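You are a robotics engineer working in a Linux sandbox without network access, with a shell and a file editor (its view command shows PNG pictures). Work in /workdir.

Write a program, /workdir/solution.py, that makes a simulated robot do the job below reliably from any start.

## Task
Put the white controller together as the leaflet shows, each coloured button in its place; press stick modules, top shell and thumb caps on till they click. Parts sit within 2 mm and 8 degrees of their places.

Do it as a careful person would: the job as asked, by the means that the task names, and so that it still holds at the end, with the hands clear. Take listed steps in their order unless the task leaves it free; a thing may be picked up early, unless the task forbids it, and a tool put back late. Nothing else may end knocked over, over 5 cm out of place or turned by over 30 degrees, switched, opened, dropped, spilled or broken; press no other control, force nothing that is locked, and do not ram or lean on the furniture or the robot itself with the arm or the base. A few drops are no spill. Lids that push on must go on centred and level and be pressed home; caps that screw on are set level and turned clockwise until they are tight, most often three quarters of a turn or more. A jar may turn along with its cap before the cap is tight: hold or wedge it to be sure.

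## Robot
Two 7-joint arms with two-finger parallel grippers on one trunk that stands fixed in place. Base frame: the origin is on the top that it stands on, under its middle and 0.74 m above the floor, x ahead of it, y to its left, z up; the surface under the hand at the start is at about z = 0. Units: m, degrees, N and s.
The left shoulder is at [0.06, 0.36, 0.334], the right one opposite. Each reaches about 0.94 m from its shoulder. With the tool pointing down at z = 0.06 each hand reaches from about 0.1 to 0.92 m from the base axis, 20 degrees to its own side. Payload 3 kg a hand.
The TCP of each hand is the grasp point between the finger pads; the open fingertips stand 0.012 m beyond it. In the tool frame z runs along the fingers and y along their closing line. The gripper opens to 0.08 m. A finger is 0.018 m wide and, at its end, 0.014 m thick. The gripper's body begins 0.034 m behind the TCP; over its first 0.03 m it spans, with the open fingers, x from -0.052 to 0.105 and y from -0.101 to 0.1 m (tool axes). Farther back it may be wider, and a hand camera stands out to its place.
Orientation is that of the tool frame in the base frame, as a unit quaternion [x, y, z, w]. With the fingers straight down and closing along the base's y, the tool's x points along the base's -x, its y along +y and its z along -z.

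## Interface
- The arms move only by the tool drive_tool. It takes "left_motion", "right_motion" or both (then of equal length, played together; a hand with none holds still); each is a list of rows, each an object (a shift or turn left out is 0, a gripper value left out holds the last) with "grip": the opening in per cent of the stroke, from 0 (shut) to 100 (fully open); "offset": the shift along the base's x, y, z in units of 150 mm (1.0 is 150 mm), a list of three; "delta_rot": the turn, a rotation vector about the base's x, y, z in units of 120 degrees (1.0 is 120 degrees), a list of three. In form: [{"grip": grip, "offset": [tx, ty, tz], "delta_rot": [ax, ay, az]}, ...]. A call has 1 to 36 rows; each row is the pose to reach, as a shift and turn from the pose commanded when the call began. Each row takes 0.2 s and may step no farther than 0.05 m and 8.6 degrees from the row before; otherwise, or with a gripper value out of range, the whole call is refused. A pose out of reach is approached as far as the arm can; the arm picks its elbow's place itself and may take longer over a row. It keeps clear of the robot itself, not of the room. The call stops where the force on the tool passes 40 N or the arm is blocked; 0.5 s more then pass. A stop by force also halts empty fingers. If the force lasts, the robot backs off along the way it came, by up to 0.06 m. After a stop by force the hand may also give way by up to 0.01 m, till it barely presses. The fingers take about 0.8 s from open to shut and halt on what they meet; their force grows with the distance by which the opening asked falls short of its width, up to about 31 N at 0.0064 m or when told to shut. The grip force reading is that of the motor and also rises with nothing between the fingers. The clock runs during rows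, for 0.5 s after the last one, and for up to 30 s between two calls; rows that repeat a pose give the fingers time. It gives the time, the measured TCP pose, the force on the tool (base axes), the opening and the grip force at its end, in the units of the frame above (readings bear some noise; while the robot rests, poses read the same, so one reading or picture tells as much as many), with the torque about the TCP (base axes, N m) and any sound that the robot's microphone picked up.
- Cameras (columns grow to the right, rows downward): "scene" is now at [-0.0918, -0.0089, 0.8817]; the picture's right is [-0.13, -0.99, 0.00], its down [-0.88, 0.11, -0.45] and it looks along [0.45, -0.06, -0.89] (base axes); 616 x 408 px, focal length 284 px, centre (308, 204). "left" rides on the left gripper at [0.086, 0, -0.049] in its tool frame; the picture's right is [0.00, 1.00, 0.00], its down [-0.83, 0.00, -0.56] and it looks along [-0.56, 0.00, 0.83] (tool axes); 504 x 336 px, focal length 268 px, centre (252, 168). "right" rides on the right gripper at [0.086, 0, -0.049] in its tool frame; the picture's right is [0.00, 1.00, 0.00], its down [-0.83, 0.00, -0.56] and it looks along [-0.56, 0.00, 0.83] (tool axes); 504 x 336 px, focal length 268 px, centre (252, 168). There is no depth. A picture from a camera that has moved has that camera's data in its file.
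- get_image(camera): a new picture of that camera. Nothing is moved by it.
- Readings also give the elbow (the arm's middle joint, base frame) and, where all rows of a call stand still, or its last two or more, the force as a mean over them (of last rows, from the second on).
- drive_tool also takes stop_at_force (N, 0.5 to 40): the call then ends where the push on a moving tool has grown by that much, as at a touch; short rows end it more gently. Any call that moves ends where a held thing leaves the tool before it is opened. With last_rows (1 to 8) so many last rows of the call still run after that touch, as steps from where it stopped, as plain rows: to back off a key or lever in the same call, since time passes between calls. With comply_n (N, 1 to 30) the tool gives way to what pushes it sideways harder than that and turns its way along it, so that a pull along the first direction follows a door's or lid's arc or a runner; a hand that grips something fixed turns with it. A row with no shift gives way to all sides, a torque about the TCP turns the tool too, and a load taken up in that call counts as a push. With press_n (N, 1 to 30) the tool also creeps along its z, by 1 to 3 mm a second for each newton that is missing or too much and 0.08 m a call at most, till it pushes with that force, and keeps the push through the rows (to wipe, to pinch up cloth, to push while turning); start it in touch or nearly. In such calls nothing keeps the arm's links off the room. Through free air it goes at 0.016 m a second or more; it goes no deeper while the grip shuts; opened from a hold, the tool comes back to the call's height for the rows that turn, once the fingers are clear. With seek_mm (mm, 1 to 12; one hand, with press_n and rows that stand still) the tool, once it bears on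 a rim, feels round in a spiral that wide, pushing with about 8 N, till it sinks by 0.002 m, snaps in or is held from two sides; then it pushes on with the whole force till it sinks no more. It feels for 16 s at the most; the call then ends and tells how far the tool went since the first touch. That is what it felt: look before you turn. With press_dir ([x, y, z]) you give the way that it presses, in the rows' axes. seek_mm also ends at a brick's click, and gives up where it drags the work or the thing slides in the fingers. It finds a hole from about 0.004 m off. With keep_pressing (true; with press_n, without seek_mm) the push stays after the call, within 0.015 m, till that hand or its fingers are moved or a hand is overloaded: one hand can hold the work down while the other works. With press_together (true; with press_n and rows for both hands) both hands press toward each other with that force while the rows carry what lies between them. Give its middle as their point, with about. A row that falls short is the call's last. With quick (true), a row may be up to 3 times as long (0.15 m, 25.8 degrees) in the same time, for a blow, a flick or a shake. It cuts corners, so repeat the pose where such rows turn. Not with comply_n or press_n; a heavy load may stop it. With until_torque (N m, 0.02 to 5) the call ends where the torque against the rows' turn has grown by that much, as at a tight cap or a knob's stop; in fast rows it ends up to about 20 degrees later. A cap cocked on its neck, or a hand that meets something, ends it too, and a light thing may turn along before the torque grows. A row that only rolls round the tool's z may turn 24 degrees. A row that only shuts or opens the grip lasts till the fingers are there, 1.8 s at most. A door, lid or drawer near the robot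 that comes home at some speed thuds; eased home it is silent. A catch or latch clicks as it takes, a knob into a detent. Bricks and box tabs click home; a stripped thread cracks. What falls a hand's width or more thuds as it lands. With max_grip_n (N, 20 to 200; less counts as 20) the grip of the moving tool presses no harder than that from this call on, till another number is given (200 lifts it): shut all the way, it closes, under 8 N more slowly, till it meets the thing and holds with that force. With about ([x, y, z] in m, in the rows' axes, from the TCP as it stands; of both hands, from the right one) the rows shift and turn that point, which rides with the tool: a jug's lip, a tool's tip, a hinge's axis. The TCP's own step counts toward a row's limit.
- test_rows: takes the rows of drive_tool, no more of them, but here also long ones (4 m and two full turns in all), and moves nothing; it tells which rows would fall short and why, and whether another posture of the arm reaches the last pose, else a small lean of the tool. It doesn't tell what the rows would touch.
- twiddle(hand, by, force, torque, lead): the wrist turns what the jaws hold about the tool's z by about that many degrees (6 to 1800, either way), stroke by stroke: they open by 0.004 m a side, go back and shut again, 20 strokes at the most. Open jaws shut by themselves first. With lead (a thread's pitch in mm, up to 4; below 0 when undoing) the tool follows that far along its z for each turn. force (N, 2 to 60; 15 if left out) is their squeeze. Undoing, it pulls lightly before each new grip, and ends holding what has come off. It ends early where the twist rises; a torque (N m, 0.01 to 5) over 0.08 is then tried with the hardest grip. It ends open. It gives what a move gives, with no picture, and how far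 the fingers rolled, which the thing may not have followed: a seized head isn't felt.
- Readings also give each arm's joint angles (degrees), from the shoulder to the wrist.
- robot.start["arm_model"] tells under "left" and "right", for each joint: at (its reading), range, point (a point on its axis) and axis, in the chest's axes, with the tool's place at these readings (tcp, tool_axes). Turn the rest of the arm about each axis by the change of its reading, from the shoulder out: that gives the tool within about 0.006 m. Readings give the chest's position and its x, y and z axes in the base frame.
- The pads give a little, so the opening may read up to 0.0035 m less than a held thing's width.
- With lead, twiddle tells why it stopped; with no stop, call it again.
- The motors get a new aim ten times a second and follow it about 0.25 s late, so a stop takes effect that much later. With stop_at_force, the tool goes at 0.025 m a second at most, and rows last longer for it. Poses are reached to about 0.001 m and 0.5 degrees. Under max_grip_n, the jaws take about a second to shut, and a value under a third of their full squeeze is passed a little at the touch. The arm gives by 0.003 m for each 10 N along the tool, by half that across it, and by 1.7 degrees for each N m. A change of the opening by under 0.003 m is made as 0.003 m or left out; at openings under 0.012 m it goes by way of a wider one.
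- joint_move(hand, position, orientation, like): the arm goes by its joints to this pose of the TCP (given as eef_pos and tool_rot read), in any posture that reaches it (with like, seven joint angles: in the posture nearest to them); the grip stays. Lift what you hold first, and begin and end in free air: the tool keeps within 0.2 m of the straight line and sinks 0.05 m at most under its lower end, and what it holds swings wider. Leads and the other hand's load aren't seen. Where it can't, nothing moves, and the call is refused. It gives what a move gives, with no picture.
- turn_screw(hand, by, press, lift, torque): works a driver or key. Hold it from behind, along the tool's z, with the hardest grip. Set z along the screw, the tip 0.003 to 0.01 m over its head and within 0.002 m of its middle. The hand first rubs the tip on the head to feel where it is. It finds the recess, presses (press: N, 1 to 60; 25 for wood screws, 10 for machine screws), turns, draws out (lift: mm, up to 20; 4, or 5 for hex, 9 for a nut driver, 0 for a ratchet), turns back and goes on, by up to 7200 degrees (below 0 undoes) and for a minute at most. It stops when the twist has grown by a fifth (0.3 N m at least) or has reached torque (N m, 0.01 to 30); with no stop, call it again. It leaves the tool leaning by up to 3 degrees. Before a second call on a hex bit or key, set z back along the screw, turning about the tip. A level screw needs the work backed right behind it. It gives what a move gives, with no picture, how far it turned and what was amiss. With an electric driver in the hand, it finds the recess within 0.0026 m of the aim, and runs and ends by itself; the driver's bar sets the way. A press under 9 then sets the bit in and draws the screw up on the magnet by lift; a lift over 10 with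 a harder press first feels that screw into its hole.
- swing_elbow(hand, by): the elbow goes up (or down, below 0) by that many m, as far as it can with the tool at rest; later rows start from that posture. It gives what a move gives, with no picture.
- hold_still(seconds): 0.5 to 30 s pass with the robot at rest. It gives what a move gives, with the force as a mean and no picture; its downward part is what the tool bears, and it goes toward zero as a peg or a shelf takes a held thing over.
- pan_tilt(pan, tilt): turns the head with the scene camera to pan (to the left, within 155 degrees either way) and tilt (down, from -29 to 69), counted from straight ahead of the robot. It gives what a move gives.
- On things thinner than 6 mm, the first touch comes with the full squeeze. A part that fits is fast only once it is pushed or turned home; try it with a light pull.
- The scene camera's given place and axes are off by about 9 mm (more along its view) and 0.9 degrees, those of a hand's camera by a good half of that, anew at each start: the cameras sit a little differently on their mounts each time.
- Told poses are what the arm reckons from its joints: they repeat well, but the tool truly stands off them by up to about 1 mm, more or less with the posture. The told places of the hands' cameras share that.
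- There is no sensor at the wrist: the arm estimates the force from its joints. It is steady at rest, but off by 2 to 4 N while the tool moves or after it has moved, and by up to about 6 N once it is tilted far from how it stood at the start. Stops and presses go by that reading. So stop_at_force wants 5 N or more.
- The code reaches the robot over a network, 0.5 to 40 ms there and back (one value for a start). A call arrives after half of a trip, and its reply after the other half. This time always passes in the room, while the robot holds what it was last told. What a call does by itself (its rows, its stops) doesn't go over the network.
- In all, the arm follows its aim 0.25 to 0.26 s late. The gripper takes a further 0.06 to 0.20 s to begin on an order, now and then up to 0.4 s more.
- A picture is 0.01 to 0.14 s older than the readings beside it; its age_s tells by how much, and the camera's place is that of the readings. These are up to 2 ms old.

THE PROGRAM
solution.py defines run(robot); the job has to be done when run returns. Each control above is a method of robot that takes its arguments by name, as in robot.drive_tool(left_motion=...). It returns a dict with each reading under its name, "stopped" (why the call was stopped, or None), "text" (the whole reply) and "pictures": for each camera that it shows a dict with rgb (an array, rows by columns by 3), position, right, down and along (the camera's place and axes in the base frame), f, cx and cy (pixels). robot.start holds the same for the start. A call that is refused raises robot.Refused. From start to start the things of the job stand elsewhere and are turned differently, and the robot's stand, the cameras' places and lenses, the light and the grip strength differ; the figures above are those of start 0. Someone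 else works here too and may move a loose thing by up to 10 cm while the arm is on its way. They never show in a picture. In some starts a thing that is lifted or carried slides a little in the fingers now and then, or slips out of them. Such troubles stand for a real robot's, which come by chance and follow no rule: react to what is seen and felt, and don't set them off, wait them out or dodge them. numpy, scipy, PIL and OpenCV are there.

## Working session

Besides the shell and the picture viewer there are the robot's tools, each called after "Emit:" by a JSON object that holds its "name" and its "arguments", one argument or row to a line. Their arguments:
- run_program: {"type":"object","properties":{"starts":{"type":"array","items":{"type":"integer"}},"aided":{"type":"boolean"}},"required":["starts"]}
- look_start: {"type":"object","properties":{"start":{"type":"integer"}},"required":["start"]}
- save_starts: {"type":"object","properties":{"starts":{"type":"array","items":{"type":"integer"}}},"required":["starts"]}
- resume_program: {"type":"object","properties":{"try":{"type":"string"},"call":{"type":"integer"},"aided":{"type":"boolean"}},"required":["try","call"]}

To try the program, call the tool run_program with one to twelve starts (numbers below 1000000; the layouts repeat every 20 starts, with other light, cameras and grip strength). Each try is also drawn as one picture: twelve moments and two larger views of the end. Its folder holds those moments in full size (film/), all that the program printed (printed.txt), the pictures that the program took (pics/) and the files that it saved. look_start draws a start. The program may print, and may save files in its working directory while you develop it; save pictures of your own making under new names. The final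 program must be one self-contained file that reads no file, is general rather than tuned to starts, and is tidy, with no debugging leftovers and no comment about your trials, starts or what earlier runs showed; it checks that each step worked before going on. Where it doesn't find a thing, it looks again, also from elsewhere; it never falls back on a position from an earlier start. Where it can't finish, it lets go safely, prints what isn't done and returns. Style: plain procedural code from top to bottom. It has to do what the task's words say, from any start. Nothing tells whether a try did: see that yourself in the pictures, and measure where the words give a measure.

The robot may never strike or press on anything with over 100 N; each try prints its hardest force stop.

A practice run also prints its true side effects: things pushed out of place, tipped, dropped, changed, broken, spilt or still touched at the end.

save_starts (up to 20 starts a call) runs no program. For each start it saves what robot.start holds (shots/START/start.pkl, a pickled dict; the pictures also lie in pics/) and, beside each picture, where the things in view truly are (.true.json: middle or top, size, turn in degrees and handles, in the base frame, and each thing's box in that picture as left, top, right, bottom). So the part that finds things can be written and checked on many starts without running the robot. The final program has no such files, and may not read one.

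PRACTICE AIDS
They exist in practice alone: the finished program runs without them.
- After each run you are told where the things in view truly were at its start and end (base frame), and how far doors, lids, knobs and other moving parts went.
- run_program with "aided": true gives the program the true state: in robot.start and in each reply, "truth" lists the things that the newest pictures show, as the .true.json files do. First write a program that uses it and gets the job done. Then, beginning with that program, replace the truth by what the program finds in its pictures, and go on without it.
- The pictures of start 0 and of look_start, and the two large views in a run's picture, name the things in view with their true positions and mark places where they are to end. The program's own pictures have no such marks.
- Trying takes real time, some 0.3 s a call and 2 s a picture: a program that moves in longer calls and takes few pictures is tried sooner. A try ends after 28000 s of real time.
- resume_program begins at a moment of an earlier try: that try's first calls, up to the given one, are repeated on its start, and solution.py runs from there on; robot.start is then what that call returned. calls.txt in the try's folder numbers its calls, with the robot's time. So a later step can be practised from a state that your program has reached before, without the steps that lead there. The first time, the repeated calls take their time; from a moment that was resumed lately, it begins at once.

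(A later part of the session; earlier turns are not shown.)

```bash
cd /workdir; cat lg.sh; cat elb.py; cat resume.py; cat dev.py; ls runs | tail -30
```

```text
#!/bin/bash
# lg.sh run start [from-pattern] [to-pattern]
f=$(ls -d runs/$1_start$2)/log.txt
grep -v '^      #' $f | grep -v '^  way 0 0$' | awk "/${3:-.}/,/${4:-NOTHING}/" | cut -c1-180
import re,sys,glob,numpy as np
from scipy.spatial.transform import Rotation as R
def elbow(j): 
    return np.array([60,-360,334])+R.from_euler('ZY',j[:2],degrees=True).apply([0,0,316])+R.from_euler('ZYZ',j[:3],degrees=True).apply([82.5,0,0])
lim=float(sys.argv[2]) if len(sys.argv)>2 else -385
for f in sorted(glob.glob('runs/%s_start*/log.txt'%sys.argv[1])):
    rows=[]
    for l in open(f):
        if l.startswith('      #') and l.split()[1]=='r':
            j=[int(x) for x in re.search(r'gap \S+ \[([^\]]*)\]',l).group(1).split()]
            rows.append((elbow(j)[1],l.split()[0],l.split()[2],re.search(r'\[([-\d. ]*)\] err',l).group(1),j))
    bad=[r for r in rows if r[0]<lim]; print(f,'min %.0f'%min(r[0] for r in rows),len(bad),'of',len(rows))
    seen=set()
    for r in sorted(bad):
        k=tuple(np.round(np.array(r[3].split(),float)/25))
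        if k not in seen and len(seen)<5: seen.add(k); print('   %.0f'%r[0],*r[1:])
# usage: python resume.py RUN START CALL [experiment.py]  -> solution.py that goes on from that picture
import sys, pickle, base64, zlib, subprocess, numpy as np
run,s,call=sys.argv[1],int(sys.argv[2]),int(sys.argv[3])
P=pickle.load(open('/workdir/runs/%s_start%d/pics.pkl'%(run,s),'rb'))
p=min(P,key=lambda p:abs(p['call']-call))
def plain(x):
    if isinstance(x,np.ndarray): return x.tolist()
    if isinstance(x,dict): return {k:plain(v) for k,v in x.items()}
    if isinstance(x,(list,tuple)): return [plain(v) for v in x]
    if isinstance(x,np.generic): return x.item()
    return x
d=plain({k:p[k] for k in ('mount','white','base','leaflet','things','read','cam','call')})
subprocess.run(['./mk.sh'],check=True)
open('solution.py','a').write('''
SAVED=%r
def look_over():
    p=SAVED; A=np.array
    state.mount.update({k:A(v) for k,v in p['mount'].items()}); state.white={k:A(v) for k,v in p['white'].items()}
    state.base=A(p['base']); state.leaflet=A(p['leaflet'])
    state.things=[Record(kind=state.kinds[n],pose=A(pose),seated=seated) for n,pose,seated,held in p['things']]
    state.robot.last=state.reading=p['read']; state.robot.n=p['call']; state.aim={h:tool_pose(h) for h in SIDE}; state.hand=p['cam']
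    state.seats=make_seats([state.kinds[c+' button'] for c in ('teal','yellow','purple','orange')])
    for t in state.things[1:]:
        if t.seated:
            s=min((s for s in state.seats if s.kind is t.kind and not s.filled and (s.parent is None or s.parent.filled)),key=lambda s:norm(seat_pose(s)[:3,3]-t.pose[:3,3])) if False else None
    todo=[t for t in state.things[1:] if t.seated]
    for s in state.seats:
        if s.parent is None or s.parent.filled:
            near=[t for t in todo if t.kind is s.kind and norm(seat_pose(s)[:3,3]-t.pose[:3,3])<6]
            if near: s.filled=near[0]; s.clicked=s.kind.clicks
    experiment()
def experiment(): pass
'''%d+(open(sys.argv[4]).read() if len(sys.argv)>4 else ''))
src=open('solution.py').read().replace("state.aim = {hand: tool_pose(hand) for hand in SIDE}\n    state.base = flat(340","state.base = flat(340")
open('solution.py','w').write(src)
print('resume at call',p['call'],p['name'])
import glob
for _f in sorted(glob.glob('/workdir/src/[0a-y]_*.py')): exec(compile(open(_f).read(),_f,'exec'))
from tools import load, save, up, grid, survey, truth, gam
import time
np.set_printoptions(precision=2,suppress=True,linewidth=200)
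def mkview(p,camera=None):
    camera=camera or p.get('cam','right')
    state.reading=p['read']
    if camera!='scene' and camera+'_eef_pos' not in p['read']:
        R=np.array([p['right'],p['down'],p['along']]).T@CAMERA[:3,:3].T
        state.reading={camera+'_eef_pos':np.array(p['position'])-R@CAMERA[:3,3]/1000,camera+'_tool_rot':[0,1,0,0],camera+'_finger_gap':0.08}
    return make_view(p,camera)
def overlay(view,items,k=4,g=0.6,crop=None,pad=15):
    im=up(gam(view.rgb,g),k).copy(); allp=[]
    for shape,pose in items:
        i,px,n=visible_edges(shape,inv(camera_of(view))@pose,view); allp.append(px)
        for u,v in px: cv2.circle(im,(int(round((u+.5)*k-.5)),int(round((v+.5)*k-.5))),0 if k<4 else 1,(255,0,0),-1)
    px=np.vstack(allp)
    if len(px)==0: return im[:10,:10]
    lo=np.maximum(px.min(0)-pad,0).astype(int)*k; hi=(px.max(0)+pad).astype(int)*k
    if crop: c=px.mean(0).astype(int); lo=np.maximum(c-crop//2,0)*k; hi=lo+crop*k
    return np.ascontiguousarray(im[lo[1]:hi[1],lo[0]:hi[0]][::-1,::-1])
def residuals(shape,views,poses,names=None,reach=2.5):
    """per edge group: best dx,dy,dz,dr"""
    data={}
    for v,pose in zip(views,poses):
        T=inv(camera_of(v))@pose; i,px,n=visible_edges(shape,T,v)
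        if len(i)<5: continue
        o,c=find_edges(v,px,n,reach); out=unit((shape.first[i]+shape.second[i])*[1,1,0])
        J=np.stack([((project(v,apply(T,shape.points[i]+0.01*d))-px)*n).sum(1)/0.01 for d in (np.eye(3)[0],np.eye(3)[1],np.eye(3)[2],out)],1)
        for g in np.unique(shape.group[i]):
            m=shape.group[i]==g; data.setdefault(g,[]).append(np.c_[J[m],o[m],c[m]])
    for g in sorted(data):
        if names is not None and g//100 not in names: continue
        D=np.vstack(data[g]); J,o,c=D[:,:4],D[:,4],D[:,5]; x=np.zeros(4)
        if len(D)<15: continue
        for s in (2,1,.6,.5,.5,.5):
            w=c/(1+((o-J@x)/s)**2)**2; x=np.linalg.solve(J.T@(J*w[:,None])+np.eye(4)*2,J.T@(w*o))
        print(g//100,'side' if g%100==99 else 'z%.1f'%((g%100-4)/2),len(D),'dx,dy,dz,dr',x,'q %.2f'%w.mean())
import pickle
STARTS=(20,21,22,23,24,26,27,33,35,36,38)
def pics(start,run='01[45]'):
    return pickle.load(open(sorted(glob.glob('/workdir/runs/%s_start%d/pics.pkl'%(run,start)))[-1],'rb'))
def true_base(P):
    c=1000*np.array([t for t in truth(P) if t['name']=='lower shell'][0]['centre']); return flat(c[0]+22,c[1],7,-90)
def setup(s):
    c=pickle.load(open('/workdir/cal.pkl','rb'))[s]; state.mount.update(c['mount']); return pics(s),c['base']
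def all_truth(s):
    T=truth(survey(s%20))
    return [t for t in T if 'leaflet' not in t['name'] and 'tray' not in t['name']]
KINDS=state.kinds=make_kinds()
def log(*a): print(*a)
NAMES={'rumble motor':'motor','controller battery':'battery','controller board':'board','stick module':'module','thumb cap':'cap'}
def tkind(t): return KINDS[NAMES.get(t['name'],t['name'])]
def prepared(s):
    P,state.base=setup(s); V=[mkview(p) for p in P if p['name']=='survey']
    state.white={'left':np.zeros(3),'right':np.zeros(3)}
    for h in SIDE: balance_white([v for v in V if v.camera==h])
    return P,V
def judge(found,T):
    out='';used=[]
    for f in found:
        d=[norm(middle_of(f)[:2]-1000*np.array(t['centre'][:2])) if tkind(t) is f.kind else 999 for t in T]; t=T[int(np.argmin(d))]
        if min(d)<7:
            used.append(t); bad=abs(tilt_of(f.pose)-t['tilt'])>8
            if f.score<0.5 or bad: out+=' %s %.2f%s;'%(f.kind.name,f.score,' t%.0f/%d'%(tilt_of(f.pose),t['tilt']) if bad else '')
        else: out+=' FALSE %s %.2f %s;'%(f.kind.name,f.score,middle_of(f).round())
    for t in T:
        if 'lower' not in t['name'] and not any(t is u for u in used): out+=' MISSED %s %s t%d;'%(t['name'],np.round(1000*np.array(t['centre'])),t['tilt'])
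    return out
ALL=[k for k in KINDS.values() for _ in range(2 if k.name in('motor','module','cap') else 1) if k.name!='lower shell']
def restore(p):
    state.mount.update(p['mount']); state.white=dict(p['white']); state.base=p['base']; state.leaflet=p['leaflet']; state.load=None
    state.things=[]
    for n,pose,seated,held in p['things']:
        t=Record(kind=KINDS[n],pose=pose,seated=seated); state.things.append(t)
        if held is not None: t.held=held; state.load=t
    state.reading=p['read']; state.aim={h:tool_pose(h) for h in SIDE}; state.hand=p['cam']; state.failed=[]
    state.seats=make_seats([KINDS[c+' button'] for c in ('teal','yellow','purple','orange')])
    for s in state.seats:
        if s.parent is None or s.parent.filled:
            near=[t for t in state.things[1:] if t.seated and t.kind is s.kind and norm(seat_pose(s)[:3,3]-t.pose[:3,3])<6]
            if near: s.filled=near[0]
    return mkview(p)
def P_(run,s): return pickle.load(open('/workdir/runs/%s_start%d/pics.pkl'%(run,s),'rb'))
015_start35
015_start36
015_start38
015_start39
016_start0
017_start14
018_start0
018_start15
018_start4
018_start6
019_start0
019_start1
019_start10
019_start11
019_start12
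019_start2
019_start3
019_start4
019_start5
019_start6
019_start7
019_start8
020_start10
021_start10
022_start11
023_start11
024_start13
024_start14
024_start16
024_start17
```

```bash
cd /workdir; grep -n "STEP top shell" runs/024_start1*/log.txt; awk '/STEP top shell/{f=1} f' runs/024_start14/log.txt | cut -c1-260 | head -120
```

```text
runs/024_start13/log.txt:651:STEP top shell t=729
runs/024_start14/log.txt:525:STEP top shell t=566
runs/024_start16/log.txt:593:STEP top shell t=677
runs/024_start17/log.txt:711:STEP top shell t=826
STEP top shell t=566
  plan top shell left direct [420.47 209.51  25.45   0.     0.     0.   -90.19] 68
  way 0 0
      #364 l drive  [420.  169.8  73.6] err [-0.3  0.3 -0.2] F [-1.0, -0.2, 0.0] gap 68.0 [ 31  10  -3 154   2  15 -64] 
      #366 l drive  [420.6 209.6  45.8] err [0.1 0.1 0. ] F [0.2, 0.5, -0.1] gap 68.0 [ 29  15  -5 156   8   9 -73] 
  seen top shell [397.31 209.57  16.6 ] moved [-0.66 -0.02  0.  ] tilt 0.0 yaw -90 score 0.71
  plan top shell left direct [419.71 209.44  25.45   0.     0.     0.   -90.28] 68
      #368 l drive  [419.7 209.4  46.2] err [-0.  -0.   0.4] F [0.2, 0.3, -1.0] gap 68.0 [ 29  15  -5 156   8   9 -73] 
      #369 l drive {'stop_at_force': 8} [420.  209.2  30.8] err [ 0.3 -0.2  0.3] F [-0.6, 1.0, -1.1] gap 68.0 [ 28  18  -3 155   9   7 -74] 
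      #370 l drive {'stop_at_force': 8} [419.8 209.3  25.9] err [ 0.1 -0.1  0.4] F [-0.6, 1.6, -1.6] gap 68.0 [ 28  19  -3 155   9   6 -74] 
      #371 l drive  [419.7 209.2  25. ] err [-0.  -0.2 -0.5] F [-0.5, 1.6, -1.7] gap 57.6 [ 27  19  -2 155   9   6 -74] 
  taken 0.40 [-0.05 -0.31 -0.22] gap 57.6
      #373 l drive  [419.8 209.4  35.5] err [ 0.1 -0.   0. ] F [-0.3, -0.6, -2.4] gap 57.6 [ 28  17  -4 156   9   7 -74] 
  way 0 0
      #374 l drive  [337.9 -10.3  87. ] err [ 0.1 -0.1  0.5] F [-1.6, -0.7, -1.4] gap 57.6 [ 51  14   2 144  -1  21 -36] 
      #376 l drive  [338.   29.9  58.8] err [0.1 0.1 0.3] F [0.9, -0.9, -1.8] gap 57.6 [ 51  16  -1 150   1  15 -41] 
  INJECT [-1.7 -1.   0. ]
  held 0.44 [ 0.12  0.1  -0.29] [-0.41  0.05 -0.07]
      #378 l drive {'stop_at_force': 8} [335.7  28.6  47.8] err [-0.5 -0.2 -0.2] F [0.1, -1.7, -1.9] gap 57.6 [ 51  18  -1 149   1  13 -40] 
      #379 l drive {'stop_at_force': 8} [336.6  28.8  47.5] err [-0.1 -0.1 -0.7] F [0.6, -1.2, -2.2] gap 57.6 [ 51  18  -1 149   1  13 -41] 
      #380 l drive {'stop_at_force': 8} [336.8  28.9  48.3] err [ 0.4 -0.  -0.2] F [0.1, -1.1, -2.6] gap 57.6 [ 51  18  -1 149   1  13 -41] 
      #381 l drive {'stop_at_force': 8} [335.7  28.9  48.1] err [-0.2  0.1 -0.2] F [-0.1, -1.2, -2.9] gap 57.6 [ 51  18  -1 149   1  13 -40] 
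      #381 l above [335.7  28.9  48.1] err [-0.5  0.1  0.1] F [-0.1, -1.2, -2.9] gap 57.6 [ 51  18  -1 149   1  13 -40] 
      #382 l drive {'stop_at_force': 8} [336.3  28.1  42.5] err [ 0.4 -0.7  6.8] F [-1.5, 0.2, -1.3] gap 57.6 [ 51  19   0 149   1  12 -41] {'stopped': 'stopped in r', 'stopped in row 11 (left ': 'the force on the tool changed by as much as was asked; the comm
      #382 l touch [336.3  28.1  42.5] err [ 0.1 -0.7  4. ] F [-1.5, 0.2, -1.3] gap 57.6 [ 51  19   0 149   1  12 -41] {'stopped': 'stopped in r', 'stopped in row 11 (left ': 'the force on the tool changed by as much as was asked; the commanded p'}
      #383 l drive {'stop_at_force': 18} [336.7  28.   41.9] err [ 0.4 -0.1  8.4] F [-1.5, 0.2, 1.7] gap 57.6 [ 50  19   0 149   1  12 -41] {'stopped': 'stopped in r', 'stopped in row 9 (left h': 'the force on the tool changed by as much as was asked; the comm
      #384 l drive {'stop_at_force': 26} [337.   28.9  40. ] err [0.3 0.9 9.8] F [4.3, 2.1, 1.3] gap 57.6 [ 51  19   0 149   1  12 -40] {'stopped': 'stopped in r', 'stopped in row 12 (left ': 'the force on the tool changed by as much as was asked; the commande
      #385 l drive  [336.2  28.5  40.1] err [-0.8 -0.4  0.1] F [0.7, 0.1, -2.1] gap 62.4 [ 51  19  -1 149   0  12 -40] 
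      #386 l drive  [335.7  28.9  52.6] err [-1.3  0.   0.6] F [1.1, -0.3, -2.4] gap 62.4 [ 51  17  -1 149   0  14 -40] 
  way 0 0
      #387 l drive  [336.9 -10.1  87.1] err [-0.9  0.1  0.7] F [-1.2, -0.7, -1.0] gap 59.6 [ 52  14   1 144   0  22 -37] 
      #389 l drive  [337.   29.9  58.7] err [-0.9  0.1  0.3] F [-0.6, -1.8, -0.4] gap 59.6 [ 50  16   0 149   1  15 -41] 
  CHECK top shell 0.70 [ 0.7  -0.39  2.31] [ 0.29  0.04 -0.12] False 0.33 0.70
  way 0 0
      #391 l drive  [349.9  29.3  65.2] err [-1.4  0.2  0.5] F [-0.7, 0.9, -2.5] gap 0.0 [ 48  15   0 148   1  17 -42] 
      #392 l drive {'stop_at_force': 8} [350.4  29.   52.3] err [-0.9 -0.1  3.6] F [-1.3, 1.5, 0.8] gap 0.0 [ 48  18   0 148   0  15 -42] {'stopped': 'stopped in r', 'stopped in row 8 (left h': 'the force on the tool changed by as much as was asked; the comman
      #393 l drive {'stop_at_force': 24} [351.1  28.5  52.2] err [ 0.7 -0.5 10.9] F [0.5, 1.0, 4.3] gap 0.0 [ 48  18   1 147   0  15 -42] {'stopped': 'stopped in r', 'stopped in row 11 (left ': 'the force on the tool changed by as much as was asked; the comman
      #394 l drive {'stop_at_force': 33} [351.1  28.1  51.4] err [ 0.  -0.4 13.2] F [-1.7, 1.5, 5.7] gap 0.0 [ 48  18   1 147   0  14 -41] {'stopped': 'stopped in r', 'stopped in row 14 (left ': 'the force on the tool changed by as much as was asked; the comma
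      #395 l drive  [350.8  28.3  62.9] err [-0.3  0.2 -0.5] F [-0.1, -0.7, -1.1] gap 0.0 [ 48  16   1 148   0  16 -41] 
  way 0 0
      #396 l drive  [323.1  87.4  64.1] err [-0.4  0.2 -0.5] F [0.7, -0.3, 1.3] gap 0.0 [ 45  10   1 159   0  11 -44] 
      #397 l drive {'stop_at_force': 8} [323.5  87.3  51.4] err [-0.   0.1  2.8] F [-1.1, -1.8, 2.2] gap 0.0 [ 45  13   1 158   0   9 -44] {'stopped': 'stopped in r', 'stopped in row 8 (left h': 'the force on the tool changed by as much as was asked; the comma
      #398 l drive {'stop_at_force': 24} [323.2  87.5  51.1] err [-0.3  0.2 10.7] F [0.0, -1.5, 0.5] gap 0.0 [ 45  13   1 158   0   9 -44] {'stopped': 'stopped in r', 'stopped in row 7 (left h': 'the force on the tool passed its limit at 40 N (the readings are
      #399 l drive {'stop_at_force': 33} [323.2  88.   51.1] err [ 0.   0.5 14. ] F [-1.2, 0.0, 3.9] gap 0.0 [ 45  13   1 159   0   9 -44] {'stopped': 'stopped in r', 'stopped in row 6 (left h': 'the force on the tool passed its limit at 40 N (the readings are
      #400 l drive  [323.2  87.6  62.3] err [ 0.  -0.4 -0.8] F [-1.4, 0.5, -2.4] gap 0.0 [ 45  10   1 159   0  11 -44] 
  way 0 0
      #401 l drive  [318.9 -31.3  63.8] err [-0.2 -0.5 -0.7] F [-0.1, -0.6, 0.0] gap 0.0 [ 53  19   3 143  -3  19 -32] 
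      #402 l drive {'stop_at_force': 8} [319.3 -30.7  51.5] err [0.2 0.1 3. ] F [-1.0, 0.7, 0.6] gap 0.0 [ 53  21   3 142  -3  17 -31] {'stopped': 'stopped in r', 'heard': 'snap', 'stopped in row 8 (left h': 'the force on the tool changed by as much as was ask
      #403 l drive {'stop_at_force': 24} [319.4 -30.9  51.5] err [ 0.1 -0.2 11. ] F [-0.3, 1.4, 0.9] gap 0.0 [ 53  21   3 142  -3  17 -31] {'stopped': 'stopped in r', 'stopped in row 10 (left ': 'the force on the tool changed by as much as was asked; the comma
      #404 l drive {'stop_at_force': 33} [319.6 -31.2  51.5] err [ 0.2 -0.3 14. ] F [-0.3, 1.0, 0.8] gap 0.0 [ 53  21   3 142  -4  17 -31] {'stopped': 'stopped in r', 'stopped in row 12 (left ': 'the force on the tool changed by as much as was asked; the comma
      #405 l drive  [319.4 -31.1  62.9] err [-0.2  0.1 -0.6] F [0.2, 1.2, -2.4] gap 0.0 [ 52  19   3 143  -3  18 -31] 
  way 0 0
      #406 l drive  [337.3  -9.9  88.5] err [-0.5  0.3 -0.4] F [-1.2, 1.1, -0.7] gap 60.4 [ 49  14   4 145  -2  22 -35] 
      #408 l drive  [337.3  30.5  60.5] err [-0.6  0.7 -0.4] F [-2.2, -0.2, -1.7] gap 60.4 [ 46  15   3 150  -3  15 -38] 
  CHECK top shell 0.74 [0.77 0.32 1.01] [ 0.32  0.04 -0.58] False 0.74 0.74
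  plan top shell left direct [338.23  29.15  39.06   0.     0.     0.   -90.68] 68
  way 0 0
      #410 l drive  [337.2 -10.8  87.5] err [-0.6  0.1 -0.1] F [0.1, 0.3, -2.9] gap 68.4 [ 48  14   4 144  -3  22 -35] 
      #412 l drive  [337.9  29.3  59.7] err [-0.3  0.2  0.1] F [-0.3, 1.1, -1.8] gap 68.4 [ 46  16   3 150  -4  15 -37] 
  seen top shell [315.83  29.35  30.  ] moved [ 0.15 -0.06 -0.08] tilt 0.4 yaw -91 score 0.59
  plan top shell left direct [338.39  29.14  39.     0.     0.     0.   -90.56] 68
      #414 l drive  [337.7  29.3  59.6] err [-0.7  0.2  0. ] F [-0.3, 1.1, -1.7] gap 68.4 [ 46  16   3 150  -4  15 -37] 
      #415 l drive {'stop_at_force': 8} [337.7  29.2  43.6] err [-0.7  0.1 -0.4] F [1.3, 0.2, -1.1] gap 68.4 [ 47  19   2 149  -5  12 -37] 
      #416 l drive {'stop_at_force': 8} [338.7  29.5  43.6] err [-0.4  0.4 -0.8] F [1.1, 0.0, -1.3] gap 68.4 [ 47  19   2 149  -5  12 -37] 
      #417 l drive {'stop_at_force': 8} [338.3  29.5  39. ] err [-0.8  0.4 -0.4] F [0.8, -0.2, -1.5] gap 68.4 [ 47  20   2 148  -5  12 -37] 
      #418 l drive  [338.2  29.6  39.1] err [-0.9  0.5 -0.3] F [0.7, -0.3, -1.3] gap 57.6 [ 47  20   2 149  -5  12 -37] 
  taken 0.59 [-0.08 -0.4   0.03] gap 57.6
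      #420 l drive  [339.2  29.5  48.8] err [ 0.1  0.4 -0.6] F [-0.3, 0.3, -3.0] gap 57.6 [ 47  18   2 149  -5  13 -37] 
  way 0 0
      #421 l drive  [337.1  -9.4  85.5] err [-0.7  0.3 -0.6] F [-1.0, 1.4, -4.6] gap 57.6 [ 48  14   5 145  -4  21 -34] 
      #423 l drive  [337.7  30.8  57.9] err [-0.2  0.5 -0.2] F [-0.4, 0.8, -2.8] gap 57.6 [ 48  16   2 150  -3  14 -38] 
  INJECT [ 2.  -0.4  0. ]
  held 0.58 [-0.01 -0.01 -0.01] [ 0.03 -0.03  0.02]
      #425 l drive {'stop_at_force': 8} [339.8  30.1  46.8] err [-0.1  0.3 -0.8] F [-0.3, -0.9, -1.6] gap 57.6 [ 48  18   2 149  -3  13 -38] 
      #425 l above [339.8  30.1  46.8] err [-0.1  0.3 -0.8] F [-0.3, -0.9, -1.6] gap 57.6 [ 48  18   2 149  -3  13 -38] 
      #426 l drive {'stop_at_force': 8} [339.4  30.2  46.3] err [-0.5  0.4 10.5] F [-0.2, -1.2, -1.7] gap 57.6 [ 48  18   2 149  -3  13 -38] {'stopped': 'stopped in r', 'stopped in row 5 (left h': 'the force on the tool changed by as much as was asked; the com
      #426 l touch [339.4  30.2  46.3] err [-0.5  0.4  8.2] F [-0.2, -1.2, -1.7] gap 57.6 [ 48  18   2 149  -3  13 -38] {'stopped': 'stopped in r', 'stopped in row 5 (left h': 'the force on the tool changed by as much as was asked; the commanded p'}
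      #427 l drive {'press_n': 9, 'seek_mm': 3} [338.6  30.8  39.3] err [-0.8  0.6 -7. ] F [-0.5, -2.1, -2.2] gap 57.6 [ 48  19   1 149  -4  12 -37] {'stopped': 'stopped in r', 'the left tool went since': '[-0.001, 0.0008, -0.0069]', 'stopped in row 2 (left h'
      #427 l sought [338.6  30.8  39.3] err [-1.3  1.   1.2] F [-0.5, -2.1, -2.2] gap 57.6 [ 48  19   1 149  -4  12 -37] {'stopped': 'stopped in r', 'the left tool went since': '[-0.001, 0.0008, -0.0069]', 'stopped in row 2 (left h': 'it sank and bears again, 
  SEEK [-1.26  0.96  1.25] [] 0.8] | stops so far: 2, the hardest at 40 N | stopped in row 2 (left hand): it sank and bears again, or is held from two sides; the commanded pose is now the measured one
      #428 l drive {'stop_at_force': 18} [338.6  30.8  39.1] err [0.  0.  8.8] F [-0.8, -1.6, -3.3] gap 57.6 [ 48  19   1 149  -4  12 -37] {'stopped': 'stopped in r', 'stopped in row 7 (left h': 'the force on the tool changed by as much as was asked; the comma
      #429 l drive {'stop_at_force': 26} [338.4  30.7  39.1] err [-0.2 -0.1 11.7] F [-1.5, 0.2, -3.2] gap 57.6 [ 48  19   1 149  -4  12 -37] {'stopped': 'stopped in r', 'stopped in row 10 (left ': 'the force on the tool changed by as much as was asked; the com
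      #430 l drive  [338.4  30.7  39. ] err [ 0.   0.  -0.1] F [-1.4, 0.2, -0.9] gap 63.2 [ 48  19   1 149  -4  12 -37] 
      #431 l drive  [338.1  30.4  51.3] err [-0.3 -0.3  0.2] F [-1.6, 0.4, -2.2] gap 63.2 [ 48  17   2 149  -4  13 -37] 
  way 0 0
      #432 l drive  [337.8  -9.7  86.5] err [-0.   0.   0.1] F [-0.8, 1.3, -1.2] gap 60.4 [ 49  14   4 144  -2  22 -35] 
      #434 l drive  [338.3  29.8  58.2] err [ 0.4 -0.5 -0.2] F [-0.3, -0.3, -0.6] gap 60.4 [ 46  16   3 149  -3  15 -38] 
  CHECK top shell 0.76 [-0.2   0.44  1.07] [ 0.32  0.16 -0.07] False 0.76 0.70
  way 0 0
      #436 l drive  [352.3  30.2  63.1] err [ 0.2  0.2 -0.4] F [-2.2, -0.6, -1.1] gap 0.0 [ 45  16   3 148  -3  16 -40] 
      #437 l drive {'stop_at_force': 8} [352.4  30.4  51.5] err [0.3 0.4 4. ] F [-1.3, 0.0, -1.7] gap 0.0 [ 45  18   3 147  -3  15 -39] {'stopped': 'stopped in r', 'stopped in row 8 (left h': 'the force on the tool changed by as much as was asked; the commande
      #438 l drive {'stop_at_force': 24} [352.6  30.2  51.5] err [ 0.2 -0.2 11. ] F [-1.4, 0.6, 0.1] gap 0.0 [ 45  18   3 147  -3  15 -39] {'stopped': 'stopped in r', 'stopped in row 10 (left ': 'the force on the tool changed by as much as was asked; the comma
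      #439 l drive {'stop_at_force': 33} [352.8  30.   51.5] err [ 0.2 -0.2 14. ] F [-1.5, 1.4, 3.1] gap 0.0 [ 45  18   3 147  -4  15 -39] {'stopped': 'stopped in r', 'stopped in row 14 (left ': 'the force on the tool changed by as much as was asked; the comma
      #440 l drive  [351.9  29.7  63.5] err [-0.9 -0.3  0. ] F [-1.0, 0.9, -3.2] gap 0.0 [ 44  16   4 148  -3  16 -39] 
  way 0 0
      #441 l drive  [323.8  88.2  63.3] err [-0.5  0.2 -0.2] F [-1.5, 0.4, -1.6] gap 0.0 [ 42  10   4 159  -3  11 -42] 
      #442 l drive {'stop_at_force': 8} [323.4  88.1  51.2] err [-0.9  0.1  3.7] F [-0.5, -0.1, -1.7] gap 0.0 [ 42  12   3 158  -4   9 -41] {'stopped': 'stopped in r', 'stopped in row 8 (left h': 'the force on the tool changed by as much as was asked; the comm
      #443 l drive {'stop_at_force': 24} [323.5  88.1  51.2] err [ 0.1  0.  11. ] F [-1.2, 1.3, -0.4] gap 0.0 [ 42  12   3 158  -4   9 -41] {'stopped': 'stopped in r', 'stopped in row 9 (left h': 'the force on the tool changed by as much as was asked; the comm
      #444 l drive {'stop_at_force': 33} [323.5  88.1  51.1] err [ 0.   0.  13.9] F [-2.6, 1.6, 3.8] gap 0.0 [ 42  13   3 158  -4   9 -41] {'stopped': 'stopped in r', 'stopped in row 12 (left ': 'the force on the tool changed by as much as was asked; the comma
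      #445 l drive  [323.8  88.2  62.6] err [ 0.3  0.1 -0.5] F [-0.6, -0.3, -1.8] gap 0.0 [ 41  10   4 159  -4  11 -42] 
  way 0 0
      #446 l drive  [319.6 -29.9  63.4] err [-0.3  0.   0.2] F [-2.2, 0.3, -3.0] gap 0.0 [ 49  19   6 143  -6  19 -30] 
      #447 l drive {'stop_at_force': 8} [319.8 -30.1  51.4] err [-0.1 -0.2  4.2] F [-2.1, 0.7, -1.1] gap 0.0 [ 50  21   6 142  -6  17 -29] {'stopped': 'stopped in r', 'stopped in row 8 (left h': 'the force on the tool changed by as much as was asked; the comma
      #448 l drive {'stop_at_force': 24} [319.9 -30.3  51.4] err [ 0.1 -0.2 11. ] F [-2.1, 2.0, 1.7] gap 0.0 [ 50  21   6 142  -7  17 -29] {'stopped': 'stopped in r', 'stopped in row 10 (left ': 'the force on the tool changed by as much as was asked; the comma
      #449 l drive {'stop_at_force': 33} [320.1 -30.6  51.4] err [ 0.2 -0.3 14. ] F [-1.6, 1.5, 2.7] gap 0.0 [ 50  21   5 142  -7  17 -28] {'stopped': 'stopped in r', 'stopped in row 14 (left ': 'the force on the tool changed by as much as was asked; the comma
      #450 l drive  [319.9 -30.   63.3] err [-0.2  0.6 -0.1] F [0.5, -1.0, -0.8] gap 0.0 [ 49  19   6 143  -6  18 -29] 
  way 0 0
      #451 l drive  [338.3  -8.9  87.7] err [ 0.5  0.8 -0. ] F [-0.4, -1.0, -1.5] gap 60.0 [ 45  14   7 144  -4  22 -34] 
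      #453 l drive  [337.9  31.2  59.4] err [-0.   0.9 -0.3] F [0.2, -0.3, -1.1] gap 60.0 [ 43  16   6 150  -5  15 -37] 
  CHECK top shell 0.65 [0.41 1.02 0.87] [ 0.32 -0.25  0.25] False 0.65 0.50
  plan top shell left direct [338.93  29.5   38.92   0.     0.     0.   -89.86] 68
  way 0 0
      #455 l drive  [339.   -9.2  87.3] err [-0.   1.3 -0.3] F [-0.8, 1.1, -2.8] gap 68.0 [ 44  14   8 144  -4  22 -34] 
      #457 l drive  [338.8  30.3  59.1] err [-0.1  0.8 -0.5] F [-1.4, -1.5, -1.4] gap 68.0 [ 42  16   6 149  -6  15 -37] 
  seen top shell [316.08  29.46  29.91] moved [-0.3  -0.02 -0.04] tilt 0.3 yaw -90 score 0.68
  plan top shell left direct [338.63  29.46  38.89   0.     0.     0.   -90.03] 68
      #459 l drive  [338.8  30.2  59.2] err [ 0.2  0.7 -0.4] F [-1.4, -1.5, -1.4] gap 68.0 [ 42  16   6 149  -6  15 -37] 
      #460 l drive {'stop_at_force': 8} [338.5  30.   43.8] err [-0.1  0.5 -0.1] F [-0.9, -0.5, -0.5] gap 68.0 [ 43  19   6 149  -7  13 -36] 
      #461 l drive {'stop_at_force': 8} [338.2  30.2  38.6] err [-0.4  0.7 -0.3] F [-1.8, -1.3, -0.8] gap 68.0 [ 43  20   5 148  -7  12 -36] 
      #462 l drive  [338.3  30.2  38.5] err [-0.3  0.7 -0.4] F [-1.7, -1.1, -0.5] gap 57.6 [ 43  20   5 148  -7  12 -36] 
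```

```bash
cd /workdir; awk '/STEP top shell/{f=1} f' runs/024_start14/log.txt | cut -c1-230 | sed -n '121,175p' | grep -v "way 0"; for s in 13 14 16 17; do echo == $s; grep -n "heard\|STEP" runs/024_start$s/log.txt | sed 's/err.*heard/ heard/' | cut -c1-130; done
```

```text
  taken 0.53 [ 0.01 -0.26 -0.13] gap 57.6
      #464 l drive  [338.1  30.3  48.3] err [-0.5  0.8 -0.6] F [-1.0, 0.3, -3.3] gap 57.6 [ 43  18   6 149  -7  13 -36] 
      #465 l drive  [337.9  -8.5  85.4] err [ 0.1  0.8 -0.4] F [-0.5, -1.5, -3.5] gap 57.6 [ 44  14   8 145  -5  21 -34] 
      #467 l drive  [337.5  31.5  57.4] err [-0.4  0.8 -0.4] F [-1.7, -0.2, -4.7] gap 57.6 [ 42  16   7 149  -7  15 -35] 
  INJECT [-1.1  1.6  0. ]
  held 0.57 [ 0.09 -0.09 -0.08] [-0.26  0.04 -0.06]
      #469 l drive {'stop_at_force': 8} [336.4  33.2  46.6] err [-0.4  0.9 -0.7] F [-1.1, 0.0, -4.1] gap 57.6 [ 42  18   6 149  -8  13 -35] 
      #470 l drive {'stop_at_force': 8} [336.9  31.9  46.9] err [-0.2  0.5 -1. ] F [-1.1, 0.3, -4.4] gap 57.6 [ 44  18   4 149  -6  13 -36] 
      #471 l drive {'stop_at_force': 8} [337.3  32.2  48. ] err [ 0.3  0.5 -0.2] F [-1.4, 0.4, -4.6] gap 57.6 [ 44  18   5 149  -6  13 -36] 
      #472 l drive {'stop_at_force': 8} [336.2  32.2  46.9] err [-0.5  0.5 -0.8] F [-1.6, 0.7, -4.4] gap 57.6 [ 44  18   4 149  -6  13 -36] 
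      #472 l above [336.2  32.2  46.9] err [-0.6 -0.1 -0.4] F [-1.6, 0.7, -4.4] gap 57.6 [ 44  18   4 149  -6  13 -36] 
      #473 l drive {'stop_at_force': 8} [337.4  31.8  45.5] err [ 0.7  0.1 10. ] F [-1.6, 0.6, -3.7] gap 57.6 [ 44  18   4 149  -6  13 -36] {'stopped': 'stopped in r', 'stopped in row 8 (left h': 'the force on the tool changed by 
      #473 l touch [337.4  31.8  45.5] err [ 0.6 -0.5  7.7] F [-1.6, 0.6, -3.7] gap 57.6 [ 44  18   4 149  -6  13 -36] {'stopped': 'stopped in r', 'stopped in row 8 (left h': 'the force on the tool changed by as much as was asked;
      #474 l drive {'press_n': 9, 'seek_mm': 3} [337.8  31.   38.6] err [ 0.4 -0.8 -6.9] F [-1.9, 1.0, -2.7] gap 57.6 [ 44  20   4 148  -6  12 -35] {'stopped': 'stopped in r', 'the left tool went since': '[0.0006, -0.0011, -0.0068
      #474 l sought [337.8  31.   38.6] err [ 1.  -1.3  0.8] F [-1.9, 1.0, -2.7] gap 57.6 [ 44  20   4 148  -6  12 -35] {'stopped': 'stopped in r', 'the left tool went since': '[0.0006, -0.0011, -0.0068]', 'stopped in row 2 (left 
  SEEK [ 1.04 -1.29  0.84] [] 0.8] | stops so far: 2, the hardest at 40 N | stopped in row 2 (left hand): it sank and bears again, or is held from two sides; the commanded pose is now the measured one
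      #475 l drive {'stop_at_force': 18} [337.9  30.9  38.3] err [ 0.1 -0.1  8.7] F [-1.5, 0.1, -2.2] gap 57.6 [ 44  20   4 148  -7  12 -35] {'stopped': 'stopped in r', 'stopped in row 8 (left h': 'the force on the tool changed by
      #476 l drive {'stop_at_force': 26} [338.   30.8  38.3] err [ 0.1 -0.1 11.7] F [-0.4, 0.8, -1.3] gap 57.6 [ 44  20   4 148  -7  12 -35] {'stopped': 'stopped in r', 'stopped in row 10 (left ': 'the force on the tool changed by
      #477 l drive  [337.9  30.9  38.3] err [-0.1  0.1  0. ] F [-0.7, 0.7, -1.4] gap 62.4 [ 44  20   4 148  -7  12 -35] 
      #478 l drive  [337.5  31.   50.5] err [-0.5  0.2  0.2] F [-0.7, 0.6, -3.2] gap 62.4 [ 43  17   5 149  -6  14 -36] 
      #479 l drive  [337.8  -9.4  86.3] err [-0.  -0.1 -0.1] F [-0.7, 2.5, -3.2] gap 59.6 [ 45  14   8 144  -5  22 -33] 
      #481 l drive  [337.9  31.   58.8] err [-0.   0.3  0.4] F [-1.4, 0.2, -0.7] gap 59.6 [ 42  16   6 149  -6  15 -36] 
  CHECK top shell 0.73 [-0.37 -0.06  0.94] [0.3  0.02 0.52] False 0.73 0.67
      #483 l drive  [351.9  30.5  63.4] err [0.3 0.1 0. ] F [-0.7, 0.5, 0.6] gap 0.0 [ 41  16   6 148  -6  17 -37] 
      #484 l drive {'stop_at_force': 8} [351.   30.2  51.7] err [-0.6 -0.2  4.3] F [-0.1, 0.8, 1.1] gap 0.0 [ 41  18   6 147  -7  15 -37] {'stopped': 'stopped in r', 'stopped in row 8 (left h': 'the force on the tool changed by as
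      #485 l drive {'stop_at_force': 24} [351.3  30.2  51.7] err [ 0.3  0.  11. ] F [0.1, 1.6, 2.7] gap 0.0 [ 41  18   6 147  -7  15 -37] {'stopped': 'stopped in r', 'stopped in row 9 (left h': 'the force on the tool changed by as
      #486 l drive {'stop_at_force': 33} [351.7  30.1  51.5] err [ 0.4 -0.1 13.8] F [-1.7, 1.7, 3.9] gap 0.0 [ 41  18   6 147  -7  15 -37] {'stopped': 'stopped in r', 'stopped in row 13 (left ': 'the force on the tool changed by a
      #487 l drive  [351.4  29.8  63.3] err [-0.3 -0.3 -0.2] F [-1.0, -0.3, -2.0] gap 0.0 [ 40  16   7 148  -6  16 -37] 
      #488 l drive  [323.4  88.7  62.4] err [ 0.2  0.5 -0.8] F [-0.7, -0.3, -0.8] gap 0.0 [ 37  10   7 159  -6  11 -40] 
      #489 l drive {'stop_at_force': 8} [322.9  88.5  51.4] err [-0.3  0.3  4.2] F [-0.5, 0.2, -0.1] gap 0.0 [ 38  12   6 158  -8   9 -39] {'stopped': 'stopped in r', 'stopped in row 8 (left h': 'the force on the tool changed by a
      #490 l drive {'stop_at_force': 24} [323.1  88.5  51.4] err [ 0.2  0.  11. ] F [-1.7, 1.4, 1.1] gap 0.0 [ 38  12   6 158  -8   9 -39] {'stopped': 'stopped in r', 'stopped in row 10 (left ': 'the force on the tool changed by a
      #491 l drive {'stop_at_force': 33} [323.2  88.4  51.4] err [ 0.1 -0.1 14. ] F [-0.2, -1.3, -0.4] gap 0.0 [ 38  13   6 158  -8   9 -38] {'stopped': 'stopped in r', 'stopped in row 12 (left ': 'the force on the tool changed by
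      #492 l drive  [323.   88.8  62.9] err [-0.2  0.4 -0.5] F [-0.9, -0.4, -2.4] gap 0.0 [ 37  10   7 159  -7  11 -39] 
      #493 l drive  [319.6 -30.2  63. ] err [-0.5 -0.3 -0.2] F [-1.8, -0.3, -1.0] gap 0.0 [ 46  19   9 142  -9  19 -27] 
      #494 l drive {'stop_at_force': 8} [320.2 -29.7  51.5] err [0.1 0.2 4.3] F [-1.2, -1.2, 0.3] gap 0.0 [ 47  21   8 142 -10  17 -26] {'stopped': 'stopped in r', 'stopped in row 7 (left h': 'the force on the tool changed by as m
      #495 l drive {'stop_at_force': 24} [320.4 -30.1  51.5] err [ 0.2 -0.4 11. ] F [-1.3, -0.3, 2.6] gap 0.0 [ 46  21   8 142 -10  17 -26] {'stopped': 'stopped in r', 'stopped in row 10 (left ': 'the force on the tool changed by 
      #496 l drive {'stop_at_force': 33} [320.3 -29.9  51.5] err [-0.1  0.2 14. ] F [-2.3, -0.8, 2.2] gap 0.0 [ 46  21   8 142 -10  17 -26] {'stopped': 'stopped in r', 'stopped in row 13 (left ': 'the force on the tool changed by 
      #497 l drive  [319.6 -29.6  62.7] err [-0.7  0.3 -0.8] F [-1.6, 0.0, -1.3] gap 0.0 [ 46  19   9 143  -9  19 -27] 
      #498 l drive  [337.   -8.8  86.5] err [-0.8  0.5 -1. ] F [-0.4, 0.3, -1.5] gap 60.4 [ 41  14  11 144  -7  22 -32] 
      #500 l drive  [337.4  31.   58.8] err [-0.5  0.3 -0.7] F [-0.8, -1.2, -0.4] gap 60.4 [ 39  16   9 149  -9  15 -34] 
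  CHECK top shell 0.65 [0.3  0.68 0.98] [0.22 0.14 0.44] False 0.65 0.70
  plan top shell left direct [338.59  29.61  39.03   0.     0.     0.   -89.66] 68
      #502 l drive  [338.8  -9.9  87.4] err [-0.   0.5 -0.2] F [-1.5, 1.2, -2.8] gap 68.4 [ 41  14  11 144  -7  22 -32] 
      #504 l drive  [337.9  29.8  58.8] err [-0.7  0.2 -0.8] F [-1.2, 1.2, -3.2] gap 68.4 [ 39  16   9 149  -9  15 -34] 
  seen top shell [316.07  28.89  29.82] moved [ 0.01 -0.56 -0.27] tilt 0.3 yaw -90 score 0.61
  plan top shell left direct [338.61  29.04  38.78   0.     0.     0.   -89.65] 68
      #506 l drive  [338.   29.   58.9] err [-0.6 -0.  -0.7] F [-1.2, 1.1, -3.7] gap 68.4 [ 39  16   9 149  -9  15 -33] 
      #507 l drive {'stop_at_force': 8} [338.3  29.5  43.6] err [-0.3  0.5 -0.2] F [-3.1, 0.3, -2.3] gap 68.4 [ 40  19   8 148 -10  13 -32] 
== 13
86:STEP battery t=81
119:STEP motor t=135
156:STEP motor t=172
235:STEP board t=270
268:STEP module t=310
319:      #234 l drive {'stop_at_force': 26} [324.   43.7  40.3]  heard': 'snap', 'stopped in row 11 (left ': 'the force on the to
322:STEP module t=367
388:      #286 l drive {'stop_at_force': 18} [325.4  13.5  40.4]  heard': 'snap', 'stopped in row 9 (left h': 'the force on the to
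391:STEP direction pad t=441
432:STEP button pad t=482
470:STEP teal button t=522
536:STEP yellow button t=601
574:STEP purple button t=643
613:STEP orange button t=688
651:STEP top shell t=729
676:      #487 r drive {'stop_at_force': 18} [336.5  29.3  37.6]  heard': 'snap', 'stopped in row 8 (right ': 'the force on the to
679:STEP cap t=774
717:      #516 l drive {'stop_at_force': 18} [323.6  44.   57. ]  heard': 'snap', 'stopped in row 8 (left h': 'the force on the to
720:STEP cap t=820
746:      #538 l drive {'stop_at_force': 18} [324.6  13.9  57.2]  heard': 'snap', 'stopped in row 9 (left h': 'the force on the to
== 14
86:STEP battery t=81
122:STEP motor t=133
155:STEP motor t=166
188:STEP board t=199
222:STEP module t=236
259:      #182 r drive {'stop_at_force': 24} [324.3  44.7  57.2]  heard': 'snap', 'stopped in row 11 (right': 'the force on the to
261:STEP module t=279
304:      #214 l drive {'stop_at_force': 24} [326.7  13.   56.6]  heard': 'snap'}
306:STEP direction pad t=325
338:STEP button pad t=355
376:STEP teal button t=395
413:STEP yellow button t=439
452:STEP purple button t=482
490:STEP orange button t=525
517:      #358 l drive  [327.6 -12.7  46.6]  heard': 'pop'}
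525:STEP top shell t=566
572:      #402 l drive {'stop_at_force': 8} [319.3 -30.7  51.5]  heard': 'snap', 'stopped in row 8 (left h': 'the force on the too
866:STEP cap t=1016
895:      #662 l drive {'stop_at_force': 18} [324.3  44.8  56.7]  heard': 'snap', 'stopped in row 8 (left h': 'the force on the to
898:STEP cap t=1051
927:      #685 l drive {'stop_at_force': 18} [324.1  15.9  56.7]  heard': 'snap, snap'}
== 16
83:STEP battery t=75
117:STEP motor t=134
154:STEP motor t=167
240:STEP board t=296
280:STEP module t=341
306:      #220 r drive {'stop_at_force': 26} [323.6  45.7  40.7]  heard': 'snap', 'stopped in row 12 (right': 'the force on the to
309:STEP module t=370
343:      #247 l drive {'stop_at_force': 26} [325.7  15.   40.2]  heard': 'snap', 'stopped in row 11 (left ': 'the force on the to
346:STEP direction pad t=408
385:STEP button pad t=448
445:STEP teal button t=514
480:STEP yellow button t=555
517:STEP purple button t=595
555:STEP orange button t=638
593:STEP top shell t=677
619:      #439 l drive {'stop_at_force': 26} [338.   30.5  38. ]  heard': 'snap', 'stopped in row 11 (left ': 'the force on the to
622:STEP cap t=712
653:      #464 l drive {'stop_at_force': 18} [324.4  44.2  56.6]  heard': 'snap', 'stopped in row 9 (left h': 'the force on the to
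656:STEP cap t=750
683:      #487 l drive {'press_n': 9, 'seek_mm': 3} [324.5  17.9  58.9]  heard': 'pop', 'stopped in row 2 (left h': 'it sank and b
684:      #487 l sought [324.5  17.9  58.9]  heard': 'pop', 'stopped in row 2 (left h': 'it sank and bears again, or is held from 
685:  SEEK [ 0.29 -0.17  3.3 ] [] 63.9] | heard: pop | stopped in row 2 (left hand): it sank and bears again, or is held from two 
686:      #488 l drive {'stop_at_force': 18} [324.4  17.7  57.2]  heard': 'snap', 'stopped in row 9 (left h': 'the force on the to
== 17
83:STEP battery t=81
119:STEP motor t=149
276:STEP motor t=336
310:STEP board t=374
345:STEP module t=410
373:      #256 r drive {'stop_at_force': 18} [324.2  43.6  39.6]  heard': 'snap', 'stopped in row 9 (right ': 'the force on the to
376:STEP module t=448
430:      #299 r drive {'stop_at_force': 26} [324.5  15.8  40.5]  heard': 'snap', 'hardest press of base, t': '35 N', 'stopped in 
433:STEP direction pad t=508
472:STEP button pad t=546
515:STEP teal button t=591
551:STEP yellow button t=631
586:STEP purple button t=670
670:STEP orange button t=774
711:STEP top shell t=826
```

```bash
cd /workdir; ls runs/024_start14; cat runs/024_start14/printed.txt | tail -30; sed -n '400,404p;418,421p' runs/024_start14/calls.txt | cut -c1-400
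```

```text
calls.txt
film
film.png
log.txt
pics
pics.pkl
printed.txt
solution.py
400 625.2 s drive_tool
401 627.5 s drive_tool
402 629.8 s drive_tool
403 632.3 s drive_tool
404 635.3 s drive_tool
418 650.6 s drive_tool
419 650.7 s get_image
420 651.8 s drive_tool
421 653.6 s drive_tool
```

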